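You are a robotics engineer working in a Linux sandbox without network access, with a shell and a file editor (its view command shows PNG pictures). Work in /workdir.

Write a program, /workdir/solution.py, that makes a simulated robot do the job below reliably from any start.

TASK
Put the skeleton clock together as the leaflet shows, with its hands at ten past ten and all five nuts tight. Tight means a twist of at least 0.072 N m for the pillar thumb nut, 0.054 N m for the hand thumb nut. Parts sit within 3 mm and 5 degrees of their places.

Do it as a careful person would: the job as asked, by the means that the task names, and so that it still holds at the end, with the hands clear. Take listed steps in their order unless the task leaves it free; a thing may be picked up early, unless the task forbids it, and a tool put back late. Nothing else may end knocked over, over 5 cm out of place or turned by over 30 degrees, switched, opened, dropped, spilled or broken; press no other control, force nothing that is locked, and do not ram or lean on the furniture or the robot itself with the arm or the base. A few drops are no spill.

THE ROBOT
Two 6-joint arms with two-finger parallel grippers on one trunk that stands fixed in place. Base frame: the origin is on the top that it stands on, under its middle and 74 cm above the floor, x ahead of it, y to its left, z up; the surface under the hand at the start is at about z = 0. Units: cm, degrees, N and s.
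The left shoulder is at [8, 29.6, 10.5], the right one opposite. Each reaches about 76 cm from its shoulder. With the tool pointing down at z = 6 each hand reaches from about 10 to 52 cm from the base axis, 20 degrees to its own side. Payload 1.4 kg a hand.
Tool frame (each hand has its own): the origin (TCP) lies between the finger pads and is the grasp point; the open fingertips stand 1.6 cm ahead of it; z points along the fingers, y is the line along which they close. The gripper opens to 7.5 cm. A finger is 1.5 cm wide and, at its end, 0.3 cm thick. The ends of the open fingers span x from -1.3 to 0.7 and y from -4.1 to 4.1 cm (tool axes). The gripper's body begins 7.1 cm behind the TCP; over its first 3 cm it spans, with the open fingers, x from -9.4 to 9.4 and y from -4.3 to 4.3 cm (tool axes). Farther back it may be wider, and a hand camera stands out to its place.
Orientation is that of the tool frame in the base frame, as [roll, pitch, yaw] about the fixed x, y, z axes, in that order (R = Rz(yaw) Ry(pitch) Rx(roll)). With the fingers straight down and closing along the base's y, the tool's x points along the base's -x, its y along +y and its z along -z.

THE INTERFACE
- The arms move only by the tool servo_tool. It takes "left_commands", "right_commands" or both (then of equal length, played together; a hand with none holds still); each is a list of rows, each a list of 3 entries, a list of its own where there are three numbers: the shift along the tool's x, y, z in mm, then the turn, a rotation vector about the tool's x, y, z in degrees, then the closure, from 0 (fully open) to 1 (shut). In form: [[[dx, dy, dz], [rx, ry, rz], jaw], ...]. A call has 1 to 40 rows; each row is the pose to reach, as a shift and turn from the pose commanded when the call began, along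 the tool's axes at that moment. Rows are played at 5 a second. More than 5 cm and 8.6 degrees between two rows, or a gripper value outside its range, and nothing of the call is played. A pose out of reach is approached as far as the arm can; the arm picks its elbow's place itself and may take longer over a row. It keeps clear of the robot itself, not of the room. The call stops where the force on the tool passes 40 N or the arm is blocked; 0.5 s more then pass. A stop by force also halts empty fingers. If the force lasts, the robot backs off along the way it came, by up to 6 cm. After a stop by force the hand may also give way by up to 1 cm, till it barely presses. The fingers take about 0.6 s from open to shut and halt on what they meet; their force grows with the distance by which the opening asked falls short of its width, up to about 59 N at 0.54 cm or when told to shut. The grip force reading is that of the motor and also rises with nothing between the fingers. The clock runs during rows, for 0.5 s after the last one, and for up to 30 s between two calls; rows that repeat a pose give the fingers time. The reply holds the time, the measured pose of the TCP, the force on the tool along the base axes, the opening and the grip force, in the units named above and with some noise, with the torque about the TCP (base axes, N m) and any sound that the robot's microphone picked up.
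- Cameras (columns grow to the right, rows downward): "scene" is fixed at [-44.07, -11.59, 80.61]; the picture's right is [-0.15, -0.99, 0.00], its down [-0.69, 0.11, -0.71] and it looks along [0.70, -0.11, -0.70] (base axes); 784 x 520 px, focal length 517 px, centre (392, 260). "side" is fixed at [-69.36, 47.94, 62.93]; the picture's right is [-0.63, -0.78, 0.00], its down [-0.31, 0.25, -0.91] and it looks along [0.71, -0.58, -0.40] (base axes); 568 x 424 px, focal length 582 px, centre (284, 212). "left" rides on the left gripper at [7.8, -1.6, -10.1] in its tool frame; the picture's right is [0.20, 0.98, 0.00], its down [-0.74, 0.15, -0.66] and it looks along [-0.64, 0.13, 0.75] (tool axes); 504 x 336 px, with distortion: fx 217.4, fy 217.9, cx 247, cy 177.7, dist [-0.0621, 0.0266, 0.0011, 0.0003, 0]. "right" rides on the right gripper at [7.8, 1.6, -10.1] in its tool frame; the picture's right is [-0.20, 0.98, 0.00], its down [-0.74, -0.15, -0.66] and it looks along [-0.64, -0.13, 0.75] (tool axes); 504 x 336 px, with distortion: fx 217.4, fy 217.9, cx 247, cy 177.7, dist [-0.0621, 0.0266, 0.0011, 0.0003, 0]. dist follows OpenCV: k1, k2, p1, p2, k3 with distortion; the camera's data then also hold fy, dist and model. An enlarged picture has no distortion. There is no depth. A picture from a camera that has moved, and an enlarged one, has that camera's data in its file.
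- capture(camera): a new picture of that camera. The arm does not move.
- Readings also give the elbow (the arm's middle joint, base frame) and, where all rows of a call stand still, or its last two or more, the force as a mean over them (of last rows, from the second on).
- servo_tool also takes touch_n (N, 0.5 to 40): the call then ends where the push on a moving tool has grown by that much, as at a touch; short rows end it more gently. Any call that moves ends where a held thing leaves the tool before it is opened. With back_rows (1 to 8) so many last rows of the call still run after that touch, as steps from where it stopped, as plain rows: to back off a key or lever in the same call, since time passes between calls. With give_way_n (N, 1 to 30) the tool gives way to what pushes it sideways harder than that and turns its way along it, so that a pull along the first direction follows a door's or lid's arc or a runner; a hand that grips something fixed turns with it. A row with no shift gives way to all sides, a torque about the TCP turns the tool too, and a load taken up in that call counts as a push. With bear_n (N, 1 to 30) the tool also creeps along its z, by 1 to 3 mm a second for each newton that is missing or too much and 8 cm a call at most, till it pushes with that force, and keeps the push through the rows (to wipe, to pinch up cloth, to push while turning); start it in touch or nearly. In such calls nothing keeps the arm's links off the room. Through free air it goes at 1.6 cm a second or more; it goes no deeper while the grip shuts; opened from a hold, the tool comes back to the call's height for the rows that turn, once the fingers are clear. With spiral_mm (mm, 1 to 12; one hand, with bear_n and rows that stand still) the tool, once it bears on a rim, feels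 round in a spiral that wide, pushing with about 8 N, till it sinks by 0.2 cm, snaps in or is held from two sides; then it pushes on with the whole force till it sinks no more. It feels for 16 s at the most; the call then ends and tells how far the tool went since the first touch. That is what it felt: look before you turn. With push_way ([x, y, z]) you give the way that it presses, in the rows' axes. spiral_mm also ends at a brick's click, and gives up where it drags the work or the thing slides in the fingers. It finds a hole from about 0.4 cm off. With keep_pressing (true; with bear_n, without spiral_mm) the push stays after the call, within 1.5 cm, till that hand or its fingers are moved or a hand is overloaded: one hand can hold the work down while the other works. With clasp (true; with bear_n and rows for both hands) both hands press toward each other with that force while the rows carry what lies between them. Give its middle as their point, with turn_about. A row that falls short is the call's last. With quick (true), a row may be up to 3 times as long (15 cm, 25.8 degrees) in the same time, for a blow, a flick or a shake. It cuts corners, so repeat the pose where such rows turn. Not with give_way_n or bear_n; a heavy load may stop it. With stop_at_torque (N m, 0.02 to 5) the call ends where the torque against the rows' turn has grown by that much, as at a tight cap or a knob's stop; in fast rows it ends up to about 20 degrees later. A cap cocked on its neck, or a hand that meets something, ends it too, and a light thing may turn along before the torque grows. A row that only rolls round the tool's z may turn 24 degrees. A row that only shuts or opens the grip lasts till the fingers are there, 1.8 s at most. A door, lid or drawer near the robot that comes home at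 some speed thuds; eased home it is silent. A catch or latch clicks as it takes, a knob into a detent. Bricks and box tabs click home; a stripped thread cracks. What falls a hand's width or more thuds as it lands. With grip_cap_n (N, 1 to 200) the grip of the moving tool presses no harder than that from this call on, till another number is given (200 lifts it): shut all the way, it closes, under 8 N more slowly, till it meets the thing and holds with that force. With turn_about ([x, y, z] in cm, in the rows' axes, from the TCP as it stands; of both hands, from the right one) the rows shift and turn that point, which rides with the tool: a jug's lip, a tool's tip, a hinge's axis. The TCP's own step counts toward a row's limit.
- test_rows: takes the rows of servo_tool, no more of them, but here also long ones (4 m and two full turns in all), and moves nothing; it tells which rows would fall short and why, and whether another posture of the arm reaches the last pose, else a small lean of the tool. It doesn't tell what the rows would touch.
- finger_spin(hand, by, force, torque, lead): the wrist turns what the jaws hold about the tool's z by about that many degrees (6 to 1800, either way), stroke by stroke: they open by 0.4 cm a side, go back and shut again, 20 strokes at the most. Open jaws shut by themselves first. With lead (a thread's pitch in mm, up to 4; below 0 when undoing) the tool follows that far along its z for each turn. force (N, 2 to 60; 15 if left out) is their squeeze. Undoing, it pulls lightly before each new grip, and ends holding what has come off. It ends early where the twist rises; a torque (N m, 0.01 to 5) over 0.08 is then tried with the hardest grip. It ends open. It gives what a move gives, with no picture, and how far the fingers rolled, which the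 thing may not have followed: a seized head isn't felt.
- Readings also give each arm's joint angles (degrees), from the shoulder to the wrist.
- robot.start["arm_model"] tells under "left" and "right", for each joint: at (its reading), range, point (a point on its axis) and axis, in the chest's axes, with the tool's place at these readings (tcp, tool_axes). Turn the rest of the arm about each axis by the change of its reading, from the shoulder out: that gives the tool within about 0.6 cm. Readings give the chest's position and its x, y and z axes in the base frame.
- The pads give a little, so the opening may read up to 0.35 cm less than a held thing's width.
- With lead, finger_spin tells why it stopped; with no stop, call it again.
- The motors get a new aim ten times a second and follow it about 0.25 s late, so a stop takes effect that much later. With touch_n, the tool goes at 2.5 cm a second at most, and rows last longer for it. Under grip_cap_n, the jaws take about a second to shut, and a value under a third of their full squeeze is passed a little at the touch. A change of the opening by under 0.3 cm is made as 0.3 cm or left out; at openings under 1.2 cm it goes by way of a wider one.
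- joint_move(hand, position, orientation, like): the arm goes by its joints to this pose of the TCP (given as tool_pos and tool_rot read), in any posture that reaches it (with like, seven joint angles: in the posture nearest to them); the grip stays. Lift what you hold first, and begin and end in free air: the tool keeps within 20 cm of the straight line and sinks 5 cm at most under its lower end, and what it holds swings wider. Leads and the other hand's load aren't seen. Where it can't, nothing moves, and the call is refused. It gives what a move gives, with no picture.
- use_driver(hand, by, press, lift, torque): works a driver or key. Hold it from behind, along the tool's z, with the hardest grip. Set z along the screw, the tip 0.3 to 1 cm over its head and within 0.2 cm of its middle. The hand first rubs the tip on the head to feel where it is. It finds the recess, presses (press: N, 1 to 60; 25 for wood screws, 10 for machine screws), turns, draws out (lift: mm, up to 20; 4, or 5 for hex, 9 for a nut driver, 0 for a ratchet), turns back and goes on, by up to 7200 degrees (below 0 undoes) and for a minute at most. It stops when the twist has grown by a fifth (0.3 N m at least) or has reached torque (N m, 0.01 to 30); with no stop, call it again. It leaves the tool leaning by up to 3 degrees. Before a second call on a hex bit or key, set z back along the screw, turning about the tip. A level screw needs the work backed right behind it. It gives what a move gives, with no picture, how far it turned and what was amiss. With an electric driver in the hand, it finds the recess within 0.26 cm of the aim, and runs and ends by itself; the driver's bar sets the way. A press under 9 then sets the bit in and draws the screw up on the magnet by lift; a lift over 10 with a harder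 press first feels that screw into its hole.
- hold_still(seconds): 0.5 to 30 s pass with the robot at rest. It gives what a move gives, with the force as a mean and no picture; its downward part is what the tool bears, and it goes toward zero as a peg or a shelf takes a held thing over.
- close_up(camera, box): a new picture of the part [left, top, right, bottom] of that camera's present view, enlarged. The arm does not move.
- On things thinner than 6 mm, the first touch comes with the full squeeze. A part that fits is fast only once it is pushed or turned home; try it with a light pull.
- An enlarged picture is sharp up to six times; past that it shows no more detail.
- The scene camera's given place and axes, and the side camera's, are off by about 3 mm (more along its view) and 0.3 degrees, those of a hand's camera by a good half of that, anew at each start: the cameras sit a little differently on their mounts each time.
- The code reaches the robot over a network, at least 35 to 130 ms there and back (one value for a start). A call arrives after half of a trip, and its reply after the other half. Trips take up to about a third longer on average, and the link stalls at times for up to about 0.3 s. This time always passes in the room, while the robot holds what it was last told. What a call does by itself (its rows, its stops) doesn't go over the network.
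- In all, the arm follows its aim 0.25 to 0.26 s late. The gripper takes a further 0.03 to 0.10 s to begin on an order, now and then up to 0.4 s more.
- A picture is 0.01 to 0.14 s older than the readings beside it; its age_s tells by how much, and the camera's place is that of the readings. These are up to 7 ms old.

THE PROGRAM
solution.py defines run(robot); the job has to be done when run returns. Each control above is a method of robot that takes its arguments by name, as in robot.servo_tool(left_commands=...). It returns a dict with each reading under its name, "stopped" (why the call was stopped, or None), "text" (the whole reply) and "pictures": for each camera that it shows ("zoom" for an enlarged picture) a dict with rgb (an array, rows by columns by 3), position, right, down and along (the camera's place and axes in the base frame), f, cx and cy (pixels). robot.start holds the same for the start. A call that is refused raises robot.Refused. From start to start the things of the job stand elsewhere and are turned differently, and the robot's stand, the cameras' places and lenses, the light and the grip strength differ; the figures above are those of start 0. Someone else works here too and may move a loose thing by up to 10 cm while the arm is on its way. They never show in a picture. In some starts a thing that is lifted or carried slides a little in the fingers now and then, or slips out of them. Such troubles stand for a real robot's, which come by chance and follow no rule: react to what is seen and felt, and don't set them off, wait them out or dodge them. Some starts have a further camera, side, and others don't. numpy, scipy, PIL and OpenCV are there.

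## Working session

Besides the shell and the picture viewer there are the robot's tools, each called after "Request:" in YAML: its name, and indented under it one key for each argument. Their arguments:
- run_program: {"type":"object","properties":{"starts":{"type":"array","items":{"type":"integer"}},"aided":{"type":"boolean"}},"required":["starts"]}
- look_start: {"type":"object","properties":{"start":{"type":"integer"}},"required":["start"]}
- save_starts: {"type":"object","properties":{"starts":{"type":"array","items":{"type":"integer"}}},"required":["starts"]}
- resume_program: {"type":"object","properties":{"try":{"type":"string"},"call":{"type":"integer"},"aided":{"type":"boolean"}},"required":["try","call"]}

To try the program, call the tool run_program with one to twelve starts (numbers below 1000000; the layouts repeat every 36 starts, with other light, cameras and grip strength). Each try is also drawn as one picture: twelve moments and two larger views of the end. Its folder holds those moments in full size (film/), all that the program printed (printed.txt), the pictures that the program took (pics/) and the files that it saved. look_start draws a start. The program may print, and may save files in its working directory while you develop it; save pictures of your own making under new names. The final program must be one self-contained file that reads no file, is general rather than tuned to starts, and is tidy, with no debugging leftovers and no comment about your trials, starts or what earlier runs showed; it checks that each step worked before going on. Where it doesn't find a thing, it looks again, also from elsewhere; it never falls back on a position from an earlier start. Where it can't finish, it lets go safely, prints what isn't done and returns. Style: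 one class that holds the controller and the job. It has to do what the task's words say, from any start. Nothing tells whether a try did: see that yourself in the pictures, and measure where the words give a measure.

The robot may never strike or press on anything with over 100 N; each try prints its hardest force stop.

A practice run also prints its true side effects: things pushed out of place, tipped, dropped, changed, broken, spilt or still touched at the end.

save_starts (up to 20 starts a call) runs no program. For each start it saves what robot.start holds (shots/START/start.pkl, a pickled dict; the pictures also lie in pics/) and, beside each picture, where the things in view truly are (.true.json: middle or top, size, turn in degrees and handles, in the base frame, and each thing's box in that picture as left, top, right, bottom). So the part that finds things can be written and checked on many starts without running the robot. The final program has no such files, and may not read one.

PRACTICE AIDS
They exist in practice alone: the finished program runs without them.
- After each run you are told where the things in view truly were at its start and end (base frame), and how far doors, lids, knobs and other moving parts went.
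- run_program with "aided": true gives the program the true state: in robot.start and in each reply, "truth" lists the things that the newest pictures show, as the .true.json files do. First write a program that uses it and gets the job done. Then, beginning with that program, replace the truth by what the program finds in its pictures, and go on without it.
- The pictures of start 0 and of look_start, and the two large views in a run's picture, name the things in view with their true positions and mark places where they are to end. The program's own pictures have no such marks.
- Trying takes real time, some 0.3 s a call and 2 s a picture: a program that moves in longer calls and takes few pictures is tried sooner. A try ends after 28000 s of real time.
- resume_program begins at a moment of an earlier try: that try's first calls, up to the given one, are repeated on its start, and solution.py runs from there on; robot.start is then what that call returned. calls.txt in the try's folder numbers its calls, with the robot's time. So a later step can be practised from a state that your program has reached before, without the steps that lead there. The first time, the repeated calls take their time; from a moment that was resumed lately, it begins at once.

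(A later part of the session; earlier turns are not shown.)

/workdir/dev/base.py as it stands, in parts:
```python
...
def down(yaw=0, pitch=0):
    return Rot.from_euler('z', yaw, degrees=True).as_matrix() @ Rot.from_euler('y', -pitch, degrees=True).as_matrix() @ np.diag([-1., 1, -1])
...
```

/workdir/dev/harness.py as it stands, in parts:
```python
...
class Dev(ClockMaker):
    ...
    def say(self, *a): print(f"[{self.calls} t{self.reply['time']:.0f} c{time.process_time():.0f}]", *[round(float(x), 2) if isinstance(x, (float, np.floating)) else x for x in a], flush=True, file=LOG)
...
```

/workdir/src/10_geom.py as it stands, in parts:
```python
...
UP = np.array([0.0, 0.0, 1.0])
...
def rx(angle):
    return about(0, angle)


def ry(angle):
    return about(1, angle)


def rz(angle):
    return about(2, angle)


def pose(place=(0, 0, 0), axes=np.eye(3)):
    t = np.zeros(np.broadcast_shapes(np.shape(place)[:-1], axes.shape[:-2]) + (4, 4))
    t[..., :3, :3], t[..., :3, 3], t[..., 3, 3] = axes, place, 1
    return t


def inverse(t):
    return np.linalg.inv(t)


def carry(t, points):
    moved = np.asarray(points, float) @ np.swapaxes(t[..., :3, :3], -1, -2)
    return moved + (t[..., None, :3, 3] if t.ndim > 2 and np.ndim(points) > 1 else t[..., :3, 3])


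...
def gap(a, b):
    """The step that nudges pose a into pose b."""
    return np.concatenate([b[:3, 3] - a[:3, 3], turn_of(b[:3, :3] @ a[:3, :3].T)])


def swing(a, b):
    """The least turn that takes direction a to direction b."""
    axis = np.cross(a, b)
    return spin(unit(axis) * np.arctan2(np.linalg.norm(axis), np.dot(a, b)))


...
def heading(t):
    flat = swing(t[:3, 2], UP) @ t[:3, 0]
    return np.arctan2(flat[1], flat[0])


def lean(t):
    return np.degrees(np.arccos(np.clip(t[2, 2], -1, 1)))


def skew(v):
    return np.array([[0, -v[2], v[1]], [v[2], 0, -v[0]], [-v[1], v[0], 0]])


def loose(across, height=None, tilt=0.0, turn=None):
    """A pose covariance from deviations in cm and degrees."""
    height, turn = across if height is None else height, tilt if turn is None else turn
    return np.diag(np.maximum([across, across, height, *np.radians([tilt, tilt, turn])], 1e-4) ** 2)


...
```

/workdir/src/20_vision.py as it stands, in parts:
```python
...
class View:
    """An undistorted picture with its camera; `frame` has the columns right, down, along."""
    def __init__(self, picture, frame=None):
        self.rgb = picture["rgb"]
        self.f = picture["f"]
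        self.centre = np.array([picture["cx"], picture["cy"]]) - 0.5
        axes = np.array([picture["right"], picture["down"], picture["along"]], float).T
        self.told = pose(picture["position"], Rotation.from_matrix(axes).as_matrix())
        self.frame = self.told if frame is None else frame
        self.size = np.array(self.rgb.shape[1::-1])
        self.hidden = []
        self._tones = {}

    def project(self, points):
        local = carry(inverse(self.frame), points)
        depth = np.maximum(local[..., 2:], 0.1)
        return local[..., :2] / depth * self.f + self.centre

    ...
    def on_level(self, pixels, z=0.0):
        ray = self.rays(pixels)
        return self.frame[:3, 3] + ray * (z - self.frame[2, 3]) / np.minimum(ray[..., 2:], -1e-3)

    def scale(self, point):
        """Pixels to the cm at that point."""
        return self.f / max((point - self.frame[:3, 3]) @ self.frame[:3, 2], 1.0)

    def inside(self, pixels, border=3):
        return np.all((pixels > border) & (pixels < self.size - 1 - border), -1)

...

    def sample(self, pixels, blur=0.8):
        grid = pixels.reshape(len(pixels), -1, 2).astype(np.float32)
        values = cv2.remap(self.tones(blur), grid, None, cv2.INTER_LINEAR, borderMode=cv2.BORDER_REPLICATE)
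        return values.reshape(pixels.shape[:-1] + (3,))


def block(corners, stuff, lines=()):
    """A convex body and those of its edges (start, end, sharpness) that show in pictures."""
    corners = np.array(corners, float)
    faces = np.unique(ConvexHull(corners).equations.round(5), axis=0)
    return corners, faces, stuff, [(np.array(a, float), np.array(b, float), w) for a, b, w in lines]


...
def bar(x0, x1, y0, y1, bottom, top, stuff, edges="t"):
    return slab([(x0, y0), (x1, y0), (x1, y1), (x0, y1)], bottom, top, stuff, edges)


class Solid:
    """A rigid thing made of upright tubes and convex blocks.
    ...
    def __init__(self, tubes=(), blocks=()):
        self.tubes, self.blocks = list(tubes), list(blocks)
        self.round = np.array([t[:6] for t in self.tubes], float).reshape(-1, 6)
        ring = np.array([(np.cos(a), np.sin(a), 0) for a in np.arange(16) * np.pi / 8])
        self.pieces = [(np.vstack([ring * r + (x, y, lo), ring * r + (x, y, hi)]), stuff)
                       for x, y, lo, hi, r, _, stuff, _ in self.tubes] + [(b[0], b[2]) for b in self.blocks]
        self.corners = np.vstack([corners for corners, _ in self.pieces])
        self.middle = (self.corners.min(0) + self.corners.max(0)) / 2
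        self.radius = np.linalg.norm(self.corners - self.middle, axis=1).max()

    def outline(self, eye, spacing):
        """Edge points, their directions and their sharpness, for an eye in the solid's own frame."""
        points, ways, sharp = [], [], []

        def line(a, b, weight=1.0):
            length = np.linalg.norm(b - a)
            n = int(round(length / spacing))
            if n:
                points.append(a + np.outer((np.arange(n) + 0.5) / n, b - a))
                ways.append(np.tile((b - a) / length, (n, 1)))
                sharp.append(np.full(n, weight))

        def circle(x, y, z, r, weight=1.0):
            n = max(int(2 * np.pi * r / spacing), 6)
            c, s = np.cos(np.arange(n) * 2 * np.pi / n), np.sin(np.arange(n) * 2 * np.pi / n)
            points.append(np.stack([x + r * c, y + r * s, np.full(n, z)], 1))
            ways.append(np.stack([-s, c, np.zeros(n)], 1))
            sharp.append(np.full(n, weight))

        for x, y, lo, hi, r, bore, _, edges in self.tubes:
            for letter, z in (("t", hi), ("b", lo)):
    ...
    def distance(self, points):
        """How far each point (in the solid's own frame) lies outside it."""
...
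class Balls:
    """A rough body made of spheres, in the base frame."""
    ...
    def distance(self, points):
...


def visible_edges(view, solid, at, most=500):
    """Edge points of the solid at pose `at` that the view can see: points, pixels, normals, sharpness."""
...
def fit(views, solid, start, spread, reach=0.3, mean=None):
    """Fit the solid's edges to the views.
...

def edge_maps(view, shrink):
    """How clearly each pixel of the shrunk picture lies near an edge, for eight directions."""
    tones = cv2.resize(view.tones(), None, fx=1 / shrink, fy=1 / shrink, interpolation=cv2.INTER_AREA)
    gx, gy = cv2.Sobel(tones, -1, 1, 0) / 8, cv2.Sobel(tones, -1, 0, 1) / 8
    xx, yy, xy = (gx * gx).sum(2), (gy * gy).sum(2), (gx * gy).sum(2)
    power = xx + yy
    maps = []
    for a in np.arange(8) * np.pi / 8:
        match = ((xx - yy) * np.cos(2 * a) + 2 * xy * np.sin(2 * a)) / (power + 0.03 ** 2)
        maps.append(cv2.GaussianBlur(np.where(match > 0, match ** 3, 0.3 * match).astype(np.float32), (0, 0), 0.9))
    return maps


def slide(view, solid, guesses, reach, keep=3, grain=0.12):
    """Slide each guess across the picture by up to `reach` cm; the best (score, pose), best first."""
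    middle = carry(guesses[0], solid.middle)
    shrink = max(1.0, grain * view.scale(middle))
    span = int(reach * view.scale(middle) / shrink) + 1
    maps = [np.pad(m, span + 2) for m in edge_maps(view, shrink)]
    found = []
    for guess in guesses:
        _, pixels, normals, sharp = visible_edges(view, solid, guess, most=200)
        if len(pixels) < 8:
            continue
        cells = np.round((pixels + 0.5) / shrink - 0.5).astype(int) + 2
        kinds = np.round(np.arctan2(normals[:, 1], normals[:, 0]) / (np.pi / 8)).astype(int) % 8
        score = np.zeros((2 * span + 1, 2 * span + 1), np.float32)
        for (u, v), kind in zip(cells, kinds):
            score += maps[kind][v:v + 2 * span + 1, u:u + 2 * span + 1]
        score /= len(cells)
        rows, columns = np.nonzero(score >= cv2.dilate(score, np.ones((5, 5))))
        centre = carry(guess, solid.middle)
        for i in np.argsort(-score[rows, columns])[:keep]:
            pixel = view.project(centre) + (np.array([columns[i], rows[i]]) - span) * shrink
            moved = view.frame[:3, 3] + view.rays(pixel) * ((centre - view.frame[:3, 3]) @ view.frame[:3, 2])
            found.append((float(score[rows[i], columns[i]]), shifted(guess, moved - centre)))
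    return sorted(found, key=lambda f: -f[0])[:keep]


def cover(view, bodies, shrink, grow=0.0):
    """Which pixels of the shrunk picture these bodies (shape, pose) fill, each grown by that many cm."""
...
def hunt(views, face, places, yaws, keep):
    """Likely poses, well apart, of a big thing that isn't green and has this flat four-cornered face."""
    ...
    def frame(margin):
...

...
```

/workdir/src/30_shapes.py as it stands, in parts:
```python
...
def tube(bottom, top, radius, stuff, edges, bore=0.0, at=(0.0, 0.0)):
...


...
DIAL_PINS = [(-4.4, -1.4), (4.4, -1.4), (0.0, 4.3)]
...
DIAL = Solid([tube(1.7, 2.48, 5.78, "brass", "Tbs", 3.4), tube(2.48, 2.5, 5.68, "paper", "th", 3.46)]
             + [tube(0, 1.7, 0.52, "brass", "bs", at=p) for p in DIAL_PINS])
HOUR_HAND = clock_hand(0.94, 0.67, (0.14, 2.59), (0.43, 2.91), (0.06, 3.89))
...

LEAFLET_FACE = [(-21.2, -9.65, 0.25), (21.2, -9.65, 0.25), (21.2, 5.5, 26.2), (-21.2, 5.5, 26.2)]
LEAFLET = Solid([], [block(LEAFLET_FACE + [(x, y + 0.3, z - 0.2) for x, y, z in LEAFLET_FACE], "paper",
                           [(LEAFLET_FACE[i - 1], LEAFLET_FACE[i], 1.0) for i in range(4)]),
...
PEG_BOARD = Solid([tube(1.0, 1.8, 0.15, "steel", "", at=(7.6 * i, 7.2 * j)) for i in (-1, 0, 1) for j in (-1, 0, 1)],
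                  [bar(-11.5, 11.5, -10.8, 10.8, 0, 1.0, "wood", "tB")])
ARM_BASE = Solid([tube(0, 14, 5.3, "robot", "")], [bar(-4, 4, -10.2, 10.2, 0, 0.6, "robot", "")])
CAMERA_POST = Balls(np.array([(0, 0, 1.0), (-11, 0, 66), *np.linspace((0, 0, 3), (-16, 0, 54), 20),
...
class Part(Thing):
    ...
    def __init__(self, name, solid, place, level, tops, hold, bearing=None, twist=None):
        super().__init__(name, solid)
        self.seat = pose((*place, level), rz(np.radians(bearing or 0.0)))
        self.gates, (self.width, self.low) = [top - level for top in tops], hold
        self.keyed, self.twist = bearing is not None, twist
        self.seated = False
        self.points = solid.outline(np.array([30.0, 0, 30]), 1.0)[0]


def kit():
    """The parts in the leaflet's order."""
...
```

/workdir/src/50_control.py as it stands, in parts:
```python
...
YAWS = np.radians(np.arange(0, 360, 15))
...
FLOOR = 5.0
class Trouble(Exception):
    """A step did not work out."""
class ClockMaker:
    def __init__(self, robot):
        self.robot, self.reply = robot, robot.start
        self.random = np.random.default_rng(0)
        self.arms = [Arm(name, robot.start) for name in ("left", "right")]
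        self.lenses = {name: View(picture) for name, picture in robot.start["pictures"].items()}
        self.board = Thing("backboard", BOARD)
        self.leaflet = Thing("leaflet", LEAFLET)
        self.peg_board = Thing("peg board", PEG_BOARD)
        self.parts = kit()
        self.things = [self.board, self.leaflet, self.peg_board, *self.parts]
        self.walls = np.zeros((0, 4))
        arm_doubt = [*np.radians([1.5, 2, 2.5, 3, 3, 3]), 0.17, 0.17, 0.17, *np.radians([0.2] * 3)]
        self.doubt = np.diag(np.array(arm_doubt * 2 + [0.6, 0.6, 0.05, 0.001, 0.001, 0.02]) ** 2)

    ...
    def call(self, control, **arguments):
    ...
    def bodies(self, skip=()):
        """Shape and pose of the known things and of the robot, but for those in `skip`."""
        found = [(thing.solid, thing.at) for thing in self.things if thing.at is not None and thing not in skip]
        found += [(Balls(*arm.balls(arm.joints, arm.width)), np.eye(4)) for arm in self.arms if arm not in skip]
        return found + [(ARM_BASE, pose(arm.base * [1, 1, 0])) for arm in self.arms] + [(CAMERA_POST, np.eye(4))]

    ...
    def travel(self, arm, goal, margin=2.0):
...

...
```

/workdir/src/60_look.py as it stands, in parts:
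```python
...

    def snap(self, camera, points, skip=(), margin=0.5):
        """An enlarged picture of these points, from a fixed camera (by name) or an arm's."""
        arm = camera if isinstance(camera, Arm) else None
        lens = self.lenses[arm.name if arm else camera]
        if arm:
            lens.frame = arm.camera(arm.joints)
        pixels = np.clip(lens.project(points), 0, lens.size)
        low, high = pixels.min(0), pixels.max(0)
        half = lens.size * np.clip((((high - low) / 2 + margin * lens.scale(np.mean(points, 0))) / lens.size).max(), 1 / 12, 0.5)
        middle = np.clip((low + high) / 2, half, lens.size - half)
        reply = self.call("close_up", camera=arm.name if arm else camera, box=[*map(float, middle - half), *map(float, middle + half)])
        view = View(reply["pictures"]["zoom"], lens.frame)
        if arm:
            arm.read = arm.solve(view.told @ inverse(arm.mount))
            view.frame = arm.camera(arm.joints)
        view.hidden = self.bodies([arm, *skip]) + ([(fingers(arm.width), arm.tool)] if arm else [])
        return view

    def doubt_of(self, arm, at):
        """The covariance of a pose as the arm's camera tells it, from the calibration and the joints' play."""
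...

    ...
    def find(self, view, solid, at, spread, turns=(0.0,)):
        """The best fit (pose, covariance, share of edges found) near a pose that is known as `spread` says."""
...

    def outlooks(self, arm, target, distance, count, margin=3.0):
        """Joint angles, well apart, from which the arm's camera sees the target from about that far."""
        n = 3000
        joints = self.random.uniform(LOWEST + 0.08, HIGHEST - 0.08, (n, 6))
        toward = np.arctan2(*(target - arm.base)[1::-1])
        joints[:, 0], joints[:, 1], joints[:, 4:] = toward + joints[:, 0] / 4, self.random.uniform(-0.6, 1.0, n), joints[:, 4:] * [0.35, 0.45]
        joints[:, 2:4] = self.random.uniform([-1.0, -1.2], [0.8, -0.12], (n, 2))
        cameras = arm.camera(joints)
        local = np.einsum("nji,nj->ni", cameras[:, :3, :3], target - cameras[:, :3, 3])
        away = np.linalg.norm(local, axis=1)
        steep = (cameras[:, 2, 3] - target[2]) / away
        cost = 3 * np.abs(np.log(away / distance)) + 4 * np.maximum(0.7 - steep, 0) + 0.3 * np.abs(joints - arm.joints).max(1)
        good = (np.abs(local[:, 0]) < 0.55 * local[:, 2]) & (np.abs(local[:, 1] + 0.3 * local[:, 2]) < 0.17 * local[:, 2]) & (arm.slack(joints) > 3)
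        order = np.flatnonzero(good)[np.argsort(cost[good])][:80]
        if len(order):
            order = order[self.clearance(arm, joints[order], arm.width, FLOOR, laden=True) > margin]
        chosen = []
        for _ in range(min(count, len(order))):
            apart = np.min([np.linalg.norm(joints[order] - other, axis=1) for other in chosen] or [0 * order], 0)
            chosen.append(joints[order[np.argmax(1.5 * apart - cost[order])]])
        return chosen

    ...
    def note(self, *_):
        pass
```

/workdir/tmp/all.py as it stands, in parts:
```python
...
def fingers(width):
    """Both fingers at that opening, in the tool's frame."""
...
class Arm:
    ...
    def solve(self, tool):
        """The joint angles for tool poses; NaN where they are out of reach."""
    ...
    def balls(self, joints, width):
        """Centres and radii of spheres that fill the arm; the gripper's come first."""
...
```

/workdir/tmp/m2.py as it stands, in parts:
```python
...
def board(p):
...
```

View /workdir/tmp/a.png

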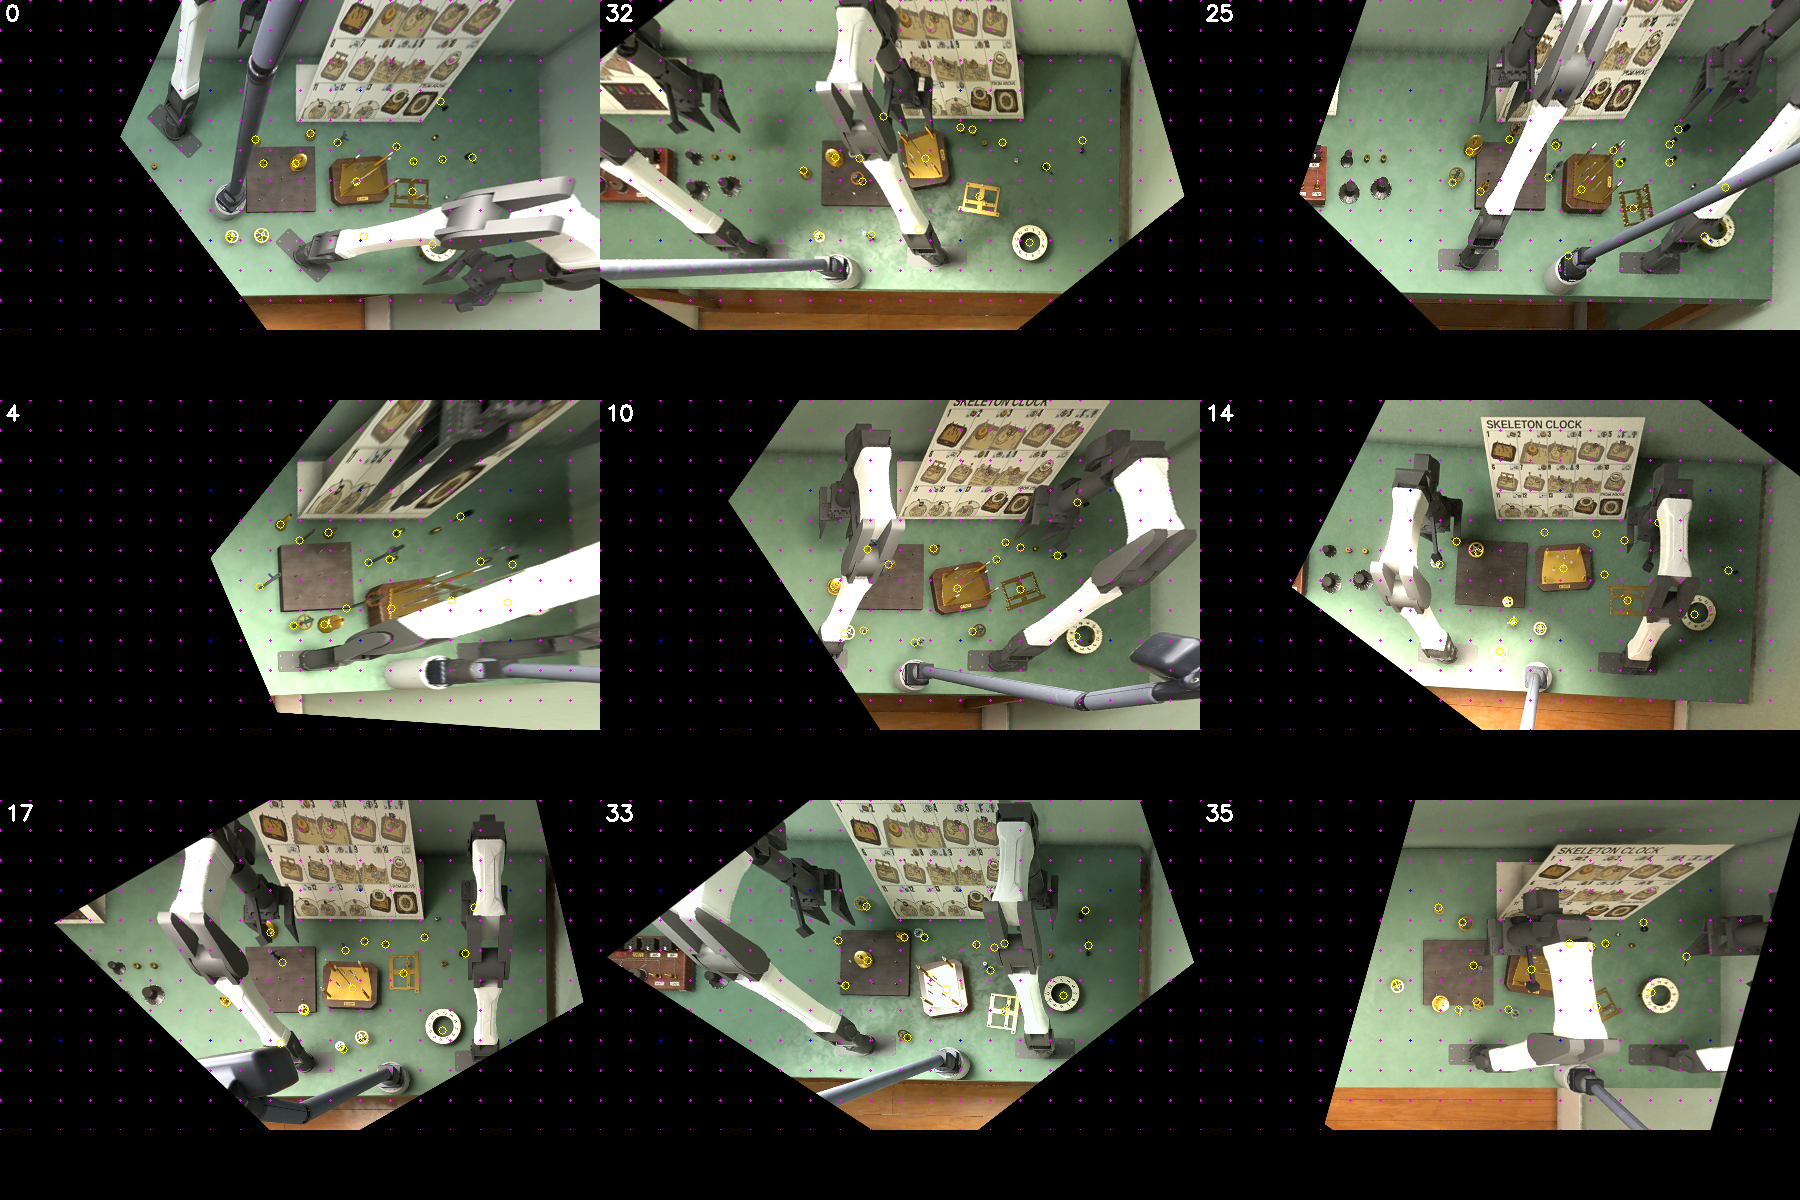

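```bash
cd /workdir; python3 - <<'E'
s=open('/workdir/src/20_vision.py').read()
s=s.replace('''        self._tones = {}
''','''        self._tones, self._edges = {}, {}
''')
a=s.index('def edge_maps'); b=s.index('def slide(')
s=s[:a]+s[b:]
s=s.replace('''    def sample(self, pixels''','''    def edges(self, shrink):
        """How clearly each pixel of the shrunk picture lies near an edge, for eight directions."""
        if shrink not in self._edges:
            tones = cv2.resize(self.tones(), None, fx=1 / shrink, fy=1 / shrink, interpolation=cv2.INTER_AREA)
            gx, gy = cv2.Sobel(tones, -1, 1, 0) / 8, cv2.Sobel(tones, -1, 0, 1) / 8
            xx, yy, xy = (gx * gx).sum(2), (gy * gy).sum(2), (gx * gy).sum(2)
            matches = [((xx - yy) * np.cos(a) + 2 * xy * np.sin(a)) / (xx + yy + 0.03 ** 2) for a in np.arange(8) * np.pi / 4]
            self._edges[shrink] = [cv2.GaussianBlur(np.where(m > 0, m ** 3, 0.3 * m).astype(np.float32), (0, 0), 0.9) for m in matches]
        return self._edges[shrink]

    def busy(self):
        """The pixels that lie on a clear edge."""
        tones = self.tones(1.0)
        power = np.sqrt((cv2.Sobel(tones, -1, 1, 0) ** 2 + cv2.Sobel(tones, -1, 0, 1) ** 2).sum(2)) / 8
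        return power > 0.03 + 2 * cv2.blur(np.minimum(power, 0.02), (41, 41))

    def sample(self, pixels''')
s=s.replace("shrink = max(1.0, grain * view.scale(middle))","shrink = max(1.0, round(2 * grain * view.scale(middle)) / 2)").replace("edge_maps(view, shrink)","view.edges(shrink)")
s=s.replace('''        self.radius = np.linalg.norm(self.corners - self.middle, axis=1).max()

    def outline''','''        self.radius = np.linalg.norm(self.corners - self.middle, axis=1).max()
        self.turned = not self.blocks

    def stances(self, upright):
        """The ways in which the solid may stand upright, or else lean or lie on the table."""
        spins = [0] if self.turned else np.arange(24) * np.pi / 12
        if upright:
            return list(rz(np.array(spins)))
        hull = ConvexHull(self.corners)
        a, b, c = np.moveaxis(self.corners[hull.simplices], 1, 0)
        areas, normals = np.linalg.norm(np.cross(b - a, c - a), axis=1), hull.equations[:, :3]
        if self.turned:
            normals = np.stack([np.hypot(*normals.T[:2]), 0 * areas, normals[:, 2]], 1)
        downs = [-UP]
        for normal in normals[np.argsort(-areas)]:
            if max(np.dot(downs, normal)) < 0.98 and areas[normals @ normal > 0.99].sum() > 0.07 * areas.sum():
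                downs.append(normal)
        downs += [ry(-tilt) @ -UP for tilt in (0.27, 0.55) if self.turned]
        lying = [rx(np.pi) if down[2] > 0.999 else swing(down, -UP) for down in downs[1:]]
        return [rz(yaw) @ axes for axes in lying for yaw in np.arange(20) * np.pi / 10]

    def outline''')
open('/workdir/src/20_vision.py','w').write(s)

s=open('/workdir/src/30_shapes.py').read()
s=s.replace('''             + [tube(0, 1.7, 0.52, "brass", "bs", at=p) for p in DIAL_PINS])''','''             + [tube(0, 1.7, 0.52, "brass", "bs", at=p) for p in DIAL_PINS],
             [block(bar(4, 5, 0, 1, 2, 2.4, "brass")[0], "brass",
                    [(rz(a) @ (5.25, y, 2.5), rz(a) @ (5.6, y, 2.5), 1.0) for a in np.arange(12) * np.pi / 6 for y in (-0.04, 0.04)])])''')
s=s.replace('''LEAFLET_FACE = [(-21.2, -9.65, 0.25), (21.2, -9.65, 0.25), (21.2, 5.5, 26.2), (-21.2, 5.5, 26.2)]
LEAFLET = Solid([], [block(LEAFLET_FACE + [(x, y + 0.3, z - 0.2) for x, y, z in LEAFLET_FACE], "paper",''','''BOARD_FACE = np.array([(-8.5, -7, 2.1), (8.5, -7, 2.1), (8.5, 7, 2.1), (-8.5, 7, 2.1)])
PEG_FACE = np.array([(-11.5, -10.8, 1), (11.5, -10.8, 1), (11.5, 10.8, 1), (-11.5, 10.8, 1)])
LEAFLET_FACE = np.array([(-21.2, -9.65, 0.25), (21.2, -9.65, 0.25), (21.2, 5.5, 26.2), (-21.2, 5.5, 26.2)])
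LEAFLET = Solid([], [block([*LEAFLET_FACE, *(LEAFLET_FACE + (0, 0.3, -0.2))], "paper",''')
s=s.replace('''ARM_BASE =''','''REST_OF_BENCH = Solid([], [bar(-150, -72, -42, 12, 0, 8, "other"), bar(-150, -80, -10, 12, 0, 27, "other")])
ARM_BASE =''')
s=s.replace('''        self.seated = False
''','''        self.seated = False
''')
open('/workdir/src/30_shapes.py','w').write(s)

s=open('/workdir/src/50_control.py').read()
s=s.replace('''        found += [(Balls(''','''        found += [(REST_OF_BENCH, self.leaflet.at)] * (self.leaflet.at is not None)
        found += [(Balls(''')
s=s.replace('''        self.walls = np.zeros((0, 4))
''','''        self.walls, self.litter = np.zeros((0, 4)), []
''')
open('/workdir/src/50_control.py','w').write(s)

s=open('/workdir/src/60_look.py').read()
s=s.replace('''    def snap(self, camera, points, skip=(), margin=0.5):
        """An enlarged picture of these points, from a fixed camera (by name) or an arm's."""
        arm = camera if isinstance(camera, Arm) else None
        lens = self.lenses[arm.name if arm else camera]
        if arm:
            lens.frame = arm.camera(arm.joints)
        pixels = np.clip(lens.project(points), 0, lens.size)
        low, high = pixels.min(0), pixels.max(0)
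        half = lens.size * np.clip((((high - low) / 2 + margin * lens.scale(np.mean(points, 0))) / lens.size).max(), 1 / 12, 0.5)
        middle = np.clip((low + high) / 2, half, lens.size - half)
        reply = self.call("close_up", camera=arm.name if arm else camera, box=[*map(float, middle - half), *map(float, middle + half)])
        view = View(reply["pictures"]["zoom"], lens.frame)
        if arm:
            arm.read = arm.solve(view.told @ inverse(arm.mount))
            view.frame = arm.camera(arm.joints)
        view.hidden = self.bodies([arm, *skip]) + ([(fingers(arm.width), arm.tool)] if arm else [])
        return view
''','''    def lens(self, camera):
        """The whole field of a fixed camera (by name) or of an arm's."""
        if not isinstance(camera, Arm):
            return self.lenses[camera]
        self.lenses[camera.name].frame = camera.camera(camera.joints)
        return self.lenses[camera.name]

    def shoot(self, camera, box=(0, 0, 1, 1), skip=()):
        """A picture of that part of the camera's field, with what may hide things in it."""
        lens, arm = self.lens(camera), camera if isinstance(camera, Arm) else None
        reply = self.call("close_up", camera=arm.name if arm else camera, box=(box * np.tile(lens.size, 2)).tolist())
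        view = View(reply["pictures"]["zoom"], lens.frame)
        if arm:
            arm.read = arm.solve(view.told @ inverse(arm.mount))
            view.frame = arm.camera(arm.joints)
        view.hidden = self.bodies([arm, *skip]) + ([(fingers(arm.width), arm.tool)] if arm else [])
        return view

    def snap(self, camera, points, skip=(), margin=0.5):
        """An enlarged picture of these points."""
        lens = self.lens(camera)
        places = np.clip(lens.project(points) / lens.size, 0, 1)
        low, high = places.min(0), places.max(0)
        half = np.clip(((high - low) / 2 + margin * lens.scale(np.mean(points, 0)) / lens.size).max(), 1 / 12, 0.5)
        middle = np.clip((low + high) / 2, half, 1 - half)
        return self.shoot(camera, np.clip([*(middle - half), *(middle + half)], 0, 1), skip)
''')
open('/workdir/src/60_look.py','w').write(s)

open('/workdir/src/65_search.py','w').write('''
    # ------------------------------------------------------------ searching

    def find_big(self, thing, face, places, yaws, turns, cameras):
        """Look for a big thing at these places with one camera after another; True if it is found."""
        best, thing.at = 0.55, None
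        for camera in cameras:
            for guess in hunt([self.shoot(camera)], face, places, yaws, 4):
                doubt = self.doubt_of(camera, guess) if isinstance(camera, Arm) else loose(0.7, 0.05, 0.1, 0.5)
                view = self.snap(camera, carry(guess, face), [thing], 6)
                at, _, found = self.find(view, thing.solid, guess, doubt + loose(1.5, 0.1, 0.3, 10), turns)
                seen, hidden, view.hidden = len(visible_edges(view, thing.solid, at)[0]), view.hidden, []
                whole = len(thing.solid.outline(view.frame[:3, 3], 3 / view.scale(at[:3, 3]))[0])
                found *= min(2 * seen / max(len(visible_edges(view, thing.solid, at)[0]), 150), 1)
                self.note(thing.name, view, thing.solid, at, found, gap(guess, at))
                if found > best:
                    best, thing.spread = found, doubt
                    thing.at = pose(view.on_level(view.project(at[:3, 3])), rz(heading(at)))
                if best > 0.7:
                    return True
        return thing.at is not None

    def find_room(self):
        """Find the backboard and the leaflet, which tells where the walls are, with the arms drawn in."""
        fixed = [name for name in ("scene", "side") if name in self.lenses]
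        yaws = [arm.joints[0] for arm in self.arms]
        for inward in (0, 0.6, 0.3, 0.9):
            for arm, yaw in zip(self.arms, yaws):
                self.travel(arm, np.array([yaw - np.sign(arm.base[1]) * inward, -0.17, -0.3, -0.35, 0, 0]))
            cameras = fixed + self.arms * (inward > 0)
            if self.board.at is None:
                self.find_big(self.board, BOARD_FACE, lattice(-10, 76, -76, 76, 2), YAWS[:12], YAWS, cameras)
            if self.board.at is not None:
                places = lattice(-56, 56, -56, 56, 2)
                places = places[np.abs(np.linalg.norm(places, axis=1) - 36) < 20] + self.board.at[:3, 3]
                if self.find_big(self.leaflet, LEAFLET_FACE, places, np.radians(np.arange(-180, 1, 7.5)), [0], cameras):
                    self.doubt[24:, 24:] = self.board.spread * np.outer(*[[1, 1, 0.1, 0.01, 0.01, 1]] * 2) + loose(0, 0.05, 0, 1)
                    return self.place_walls()
        raise Trouble("the backboard and the leaflet were not found")

    def place_walls(self):
        """One wall is behind the leaflet; the other is taken to be as near as the things on the bench allow."""
        back = inverse(self.leaflet.at)
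        places = [arm.base for arm in self.arms] + [thing.at[:3, 3] for thing in self.things if thing.at is not None]
        self.walls = np.array([[0, -1, 0, 10.5], [-1, 0, 0, max(carry(back, places)[:, 0].max() + 10, 52)]]) @ back

    def bench(self, places):
        """How far these places lie inside the part of the bench where the kit may be."""
        back = inverse(self.leaflet.at)
        x, y, _ = np.moveaxis(carry(back, places), -1, 0)
        return np.min([64 - np.abs(x), 6 - y, y - min(carry(back, arm.base)[1] for arm in self.arms) + 10], 0)

    def rest(self, solid, axes, view, pixel):
        """The pose in which the solid, so turned, rests on the table or the peg board with its middle at that pixel."""
        corners, height = (solid.corners - solid.middle) @ axes.T, 1.0
        for _ in range(3):
            world = corners + view.on_level(pixel, height)
            raised = self.peg_board.at is not None and PEG_BOARD.distance(carry(inverse(self.peg_board.at), world * [1, 1, 0] + UP / 2)) < 0
            height = (raised - corners[:, 2]).max()
        return pose(view.on_level(pixel, height) - axes @ solid.middle, axes)

    def recognise(self, view, pixels, solids):
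        """The best (score, solid, pose) for the thing whose edges lie at these pixels."""
        low, high = pixels.min(0), pixels.max(0)
        size = np.linalg.norm(high - low) / view.scale(view.on_level((low + high) / 2, 1))
        cells = np.clip(pixels, 0, view.size - 1).astype(int).T[::-1]
        results = [(0.0, None, None)]
        for upright in (True, False):
            for solid in solids:
                if not 1.2 * solid.radius - 0.5 < size < 3.2 * solid.radius + 2.5:
                    continue
                guesses = [self.rest(solid, axes, view, (low + high) / 2) for axes in solid.stances(upright)]
                spread = loose(0.6, 0.3, 1.0 if upright else 7.0, 0.0 if solid.turned and upright else 7.0)
                for _, guess in slide(view, solid, guesses, 0.5 + size / 5, 2 if upright else 3, grain=0.06 + solid.radius / 40):
                    guess = self.rest(solid, guess[:3, :3], view, view.project(carry(guess, solid.middle)))
                    at, _, found = fit([view], solid, guess, spread, 0.2 + solid.radius / 20)
                    stray = 1 - cover(view, [(solid, at)], 1, 0.25)[tuple(cells)].mean()
                    results.append((found - 0.4 * stray - 0.04 * (not upright), solid, at))
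            if max(r[0] for r in results) > 0.62:
                break
        return max(results, key=lambda r: r[0])

    def read_dial(self, view, at):
        """The dial's pose, turned so that its numerals fall where the picture has them."""
        face = np.zeros((120, 120), np.float32)
        for hour in range(1, 13):
            x, y = 60 + 45 * np.sin(hour * np.pi / 6), 60 - 45 * np.cos(hour * np.pi / 6)
            cv2.putText(face, str(hour), (int(x - 3.5 * len(str(hour))), int(y + 5)), cv2.FONT_HERSHEY_COMPLEX_SMALL, 0.55, 1.0)
        ring = np.array([rz(a) @ (r, 0, 2.5) for r in np.linspace(3.8, 5.1, 12) for a in np.radians(np.arange(360))])
        drawn = cv2.remap(cv2.GaussianBlur(face, (0, 0), 1.2), (ring[None, :, :2] * [10, -10] + 59.5).astype(np.float32), None, cv2.INTER_LINEAR)
        tones = view.sample(view.project(carry(at, ring))[None])[0, :, 0].reshape(12, 360)
        paper = cv2.blur(cv2.dilate(np.tile(tones.max(0), 3)[None], np.ones((1, 15))), (15, 1))[:, 360:720]
        ink = paper - tones
        ink /= cv2.blur(cv2.dilate(np.tile(ink.max(0), 3)[None], np.ones((1, 31))), (15, 1))[:, 360:720] + 0.1
        match = np.fft.irfft(np.fft.rfft(ink - ink.mean()) * np.conj(np.fft.rfft(drawn.reshape(12, 360)))).sum(0)
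        return at @ pose(axes=rz(np.radians(match.argmax())))

    def hides_table(self, arm, joints):
        """What keeps the arm's camera from seeing the bench."""
        return self.bodies([arm, self.peg_board]) + [(Balls(*arm.balls(joints, arm.width)), np.eye(4))]

    def in_sight(self, arm, joints, cells):
        """Which cells of the table the arm's camera sees well with these joint angles."""
        lens = self.lenses[arm.name]
        lens.frame = arm.camera(joints)
        pixels, way = lens.project(cells), lens.frame[:3, 3] - cells
        good = lens.inside(pixels, 18) & (np.linalg.norm(way, axis=1) < np.minimum(58, way[:, 2] / 0.6))
        good[good] = ~cover(lens, self.hides_table(arm, joints), 4, 1.5)[tuple((pixels[good] // 4).astype(int).T[::-1])]
        return good

    def next_look(self, cells, weights):
        """The arm and the joint angles from which most of the unseen cells can be seen, and their weight."""
        options = [(0.0, None, None)]
        for target in cells[self.random.choice(len(cells), 5, p=weights / weights.sum())]:
            for arm in self.arms:
                for joints in self.outlooks(arm, target, 36, 4, floor=12):
                    options.append((weights[self.in_sight(arm, joints, cells)].sum(), arm, joints))
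        return max(options, key=lambda o: o[0])

    def scan(self, arm, solids):
        """Sightings (score, solid, pose) of whatever the arm's camera shows on the bench and isn't known yet."""
        if self.peg_board.at is None:
            self.find_peg_board([arm])
        marks = np.zeros((800, 800), np.uint8)
        for u, v in ((0, 0), (0.48, 0), (0, 0.48), (0.48, 0.48)):
            view = self.shoot(arm, (u, v, u + 0.52, v + 0.52))
            busy = view.busy() & ~cover(view, self.hides_table(arm, arm.joints), 1, 0.8)
            if self.peg_board.at is not None:
                pegs = carry(self.peg_board.at, PEG_BOARD.round[:, :3] + UP * 0.4)
                rim = cover(view, [(PEG_BOARD, self.peg_board.at)], 1, 0.7) & ~cover(view, [(PEG_TOP, self.peg_board.at)], 1)
                busy &= ~rim & ~cover(view, [(Balls(pegs, np.full(len(pegs), 0.8)), np.eye(4))], 1)
            points = view.on_level(np.argwhere(busy)[:, ::-1], 0.5)
            points = points[(self.bench(points) > 0) & (np.linalg.norm(points - view.frame[:3, 3], axis=1) < 62)]
            marks[tuple(np.clip(points[:, :2] * 4 + 400, 0, 799).astype(int).T)] = 1
        count, labels = cv2.connectedComponents(cv2.dilate(marks, np.ones((4, 4))))
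        sightings = []
        for label in range(1, count):
            spots = (np.argwhere((labels == label) & (marks > 0)) - 399.5) / 4
            if len(spots) >= 8 and 0.7 < np.ptp(spots, axis=0).max() < 24:
                points = np.column_stack([spots, np.full(len(spots), 0.5)])
                view = self.snap(arm, points, [self.peg_board], 2.0)
                score, solid, at = self.recognise(view, view.project(points), solids)
                if solid is DIAL:
                    at = self.read_dial(view, at)
                self.blob(view, points, score, solid, at)
                if score > 0.3:
                    sightings.append((score, solid, at))
        return sightings

    def find_peg_board(self, cameras):
        places = lattice(-30, 80, -80, 80, 2)
        places = places[(self.bench(places) > 6) & (np.linalg.norm(places - self.board.at[:3, 3], axis=1) > 15)]
        self.find_big(self.peg_board, PEG_FACE, places, YAWS[:12], [0, -0.12, 0.12], cameras)

    def search(self, parts, near=None):
        """Look over the bench with the hand cameras till these parts are found, first round the place `near`."""
        cells = lattice(-40, 90, -90, 90, 3)
        cells = cells[(self.bench(cells) > 0) & (cells @ self.walls[0, :3] + self.walls[0, 3] > 0)]
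        solids, sightings, scores = list(dict.fromkeys(part.solid for part in parts)), [], {}
        for part in parts:
            part.at = None
        for _ in range(3):
            weights = np.ones(len(cells)) if near is None else 1 + 30 * np.exp(-((cells - near) ** 2).sum(1) / 15 ** 2)
            for _ in range(14):
                gain, arm, joints = self.next_look(cells, weights)
                if gain < 4:
                    break
                self.travel(arm, joints)
                weights = weights * np.where(self.in_sight(arm, joints, cells), 1e-3, 1)
                self.say("look", arm.name, gain, weights.sum(), np.degrees(joints))
                sightings += self.scan(arm, solids)
                for part in parts:
                    part.at = None
                for score, solid, at in sorted(sightings, key=lambda s: -s[0]):
                    free = [part for part in parts if part.at is None and part.solid is solid]
                    middles = [carry(part.at, part.solid.middle) for part in parts if part.at is not None]
                    if free and score > 0.45 and all(np.linalg.norm(carry(at, solid.middle) - m) > 2.5 for m in middles):
                        free[0].at, scores[free[0]] = at, score
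                        free[0].spread = loose(0.5, 0.3, 1.0 if lean(at) < 6 else 5.0, 0 if solid.turned and lean(at) < 6 else 4)
                if all(part.at is not None and scores[part] > 0.55 for part in parts):
                    return self.place_walls()
            if all(part.at is not None for part in parts):
                return self.place_walls()
        self.place_walls()
''')
s=open('/workdir/src/10_geom.py').read()
s=s.replace('''def skew(v)''','''def lattice(x0, x1, y0, y1, step):
    return np.array([(x, y, 0.0) for x in np.arange(x0, x1, step) for y in np.arange(y0, y1, step)])


def skew(v)''')
open('/workdir/src/10_geom.py','w').write(s)
s=open('/workdir/src/30_shapes.py').read()
s=s.replace('''REST_OF_BENCH =''','''PEG_TOP = Solid([], [bar(-10.8, 10.8, -10.1, 10.1, 0.99, 1.0, "wood")])
REST_OF_BENCH =''')
open('/workdir/src/30_shapes.py','w').write(s)
s=open('/workdir/src/60_look.py').read()
s=s.replace("def outlooks(self, arm, target, distance, count, margin=3.0):","def outlooks(self, arm, target, distance, count, margin=3.0, floor=FLOOR):").replace("arm.width, FLOOR, laden=True) > margin]","arm.width, floor, laden=True) > margin]")
open('/workdir/src/60_look.py','w').write(s)
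E
cat > tmp/h3.py <<'E'
exec(open('/workdir/dev/lib.py').read())
for p in kit(): 
    if 'nut 2' not in p.name: print(p.name,round(p.solid.radius,2),[round(lean(pose(axes=a))) for a in p.solid.stances(False)[::20]])
E
python3 tmp/h3.py
```

```text
barrel 3.1 [147, 109, 90, 15, 32]
large wheel 2.52 [50, 147, 15, 32]
copper wheel 2.34 [58, 147, 15, 32]
anchor 2.43 [70, 88, 88]
escape wheel 2.23 [73, 130, 15, 32]
front plate 8.53 [149, 156, 168]
pillar nut 1 0.87 [180, 90, 15, 32]
pillar nut 3 0.87 [180, 90, 15, 32]
pillar nut 4 0.87 [180, 90, 15, 32]
minute wheel 1.9 [135, 90, 15, 32]
cannon pinion 1.53 [97, 15, 32]
hour wheel 2.16 [121, 90, 15, 32]
dial 5.91 [24, 180]
hour hand 2.45 [90, 90, 166, 180]
minute hand 3.08 [90, 90, 171]
hand nut 0.77 [180, 90, 15, 32]
```

```bash
cd /workdir && ls && wc -l src/*.py dev/*.py
```

```text
__pycache__
dev
pics
runs
shots
solution.py
src
start0
tmp
   113 src/10_geom.py
   369 src/20_vision.py
   137 src/30_shapes.py
   122 src/40_arm.py
   208 src/50_control.py
   147 src/60_look.py
   184 src/65_search.py
    83 src/70_plan.py
   175 src/80_job.py
    96 dev/base.py
    22 dev/e1.py
    42 dev/e2.py
    36 dev/e3.py
    22 dev/e4.py
    11 dev/e5.py
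    15 dev/e6.py
    15 dev/e7.py
    17 dev/e8.py
    59 dev/harness.py
    62 dev/lib.py
    25 dev/p1.py
     8 dev/p2.py
     5 dev/p3.py
    14 dev/view.py
  1987 total
```

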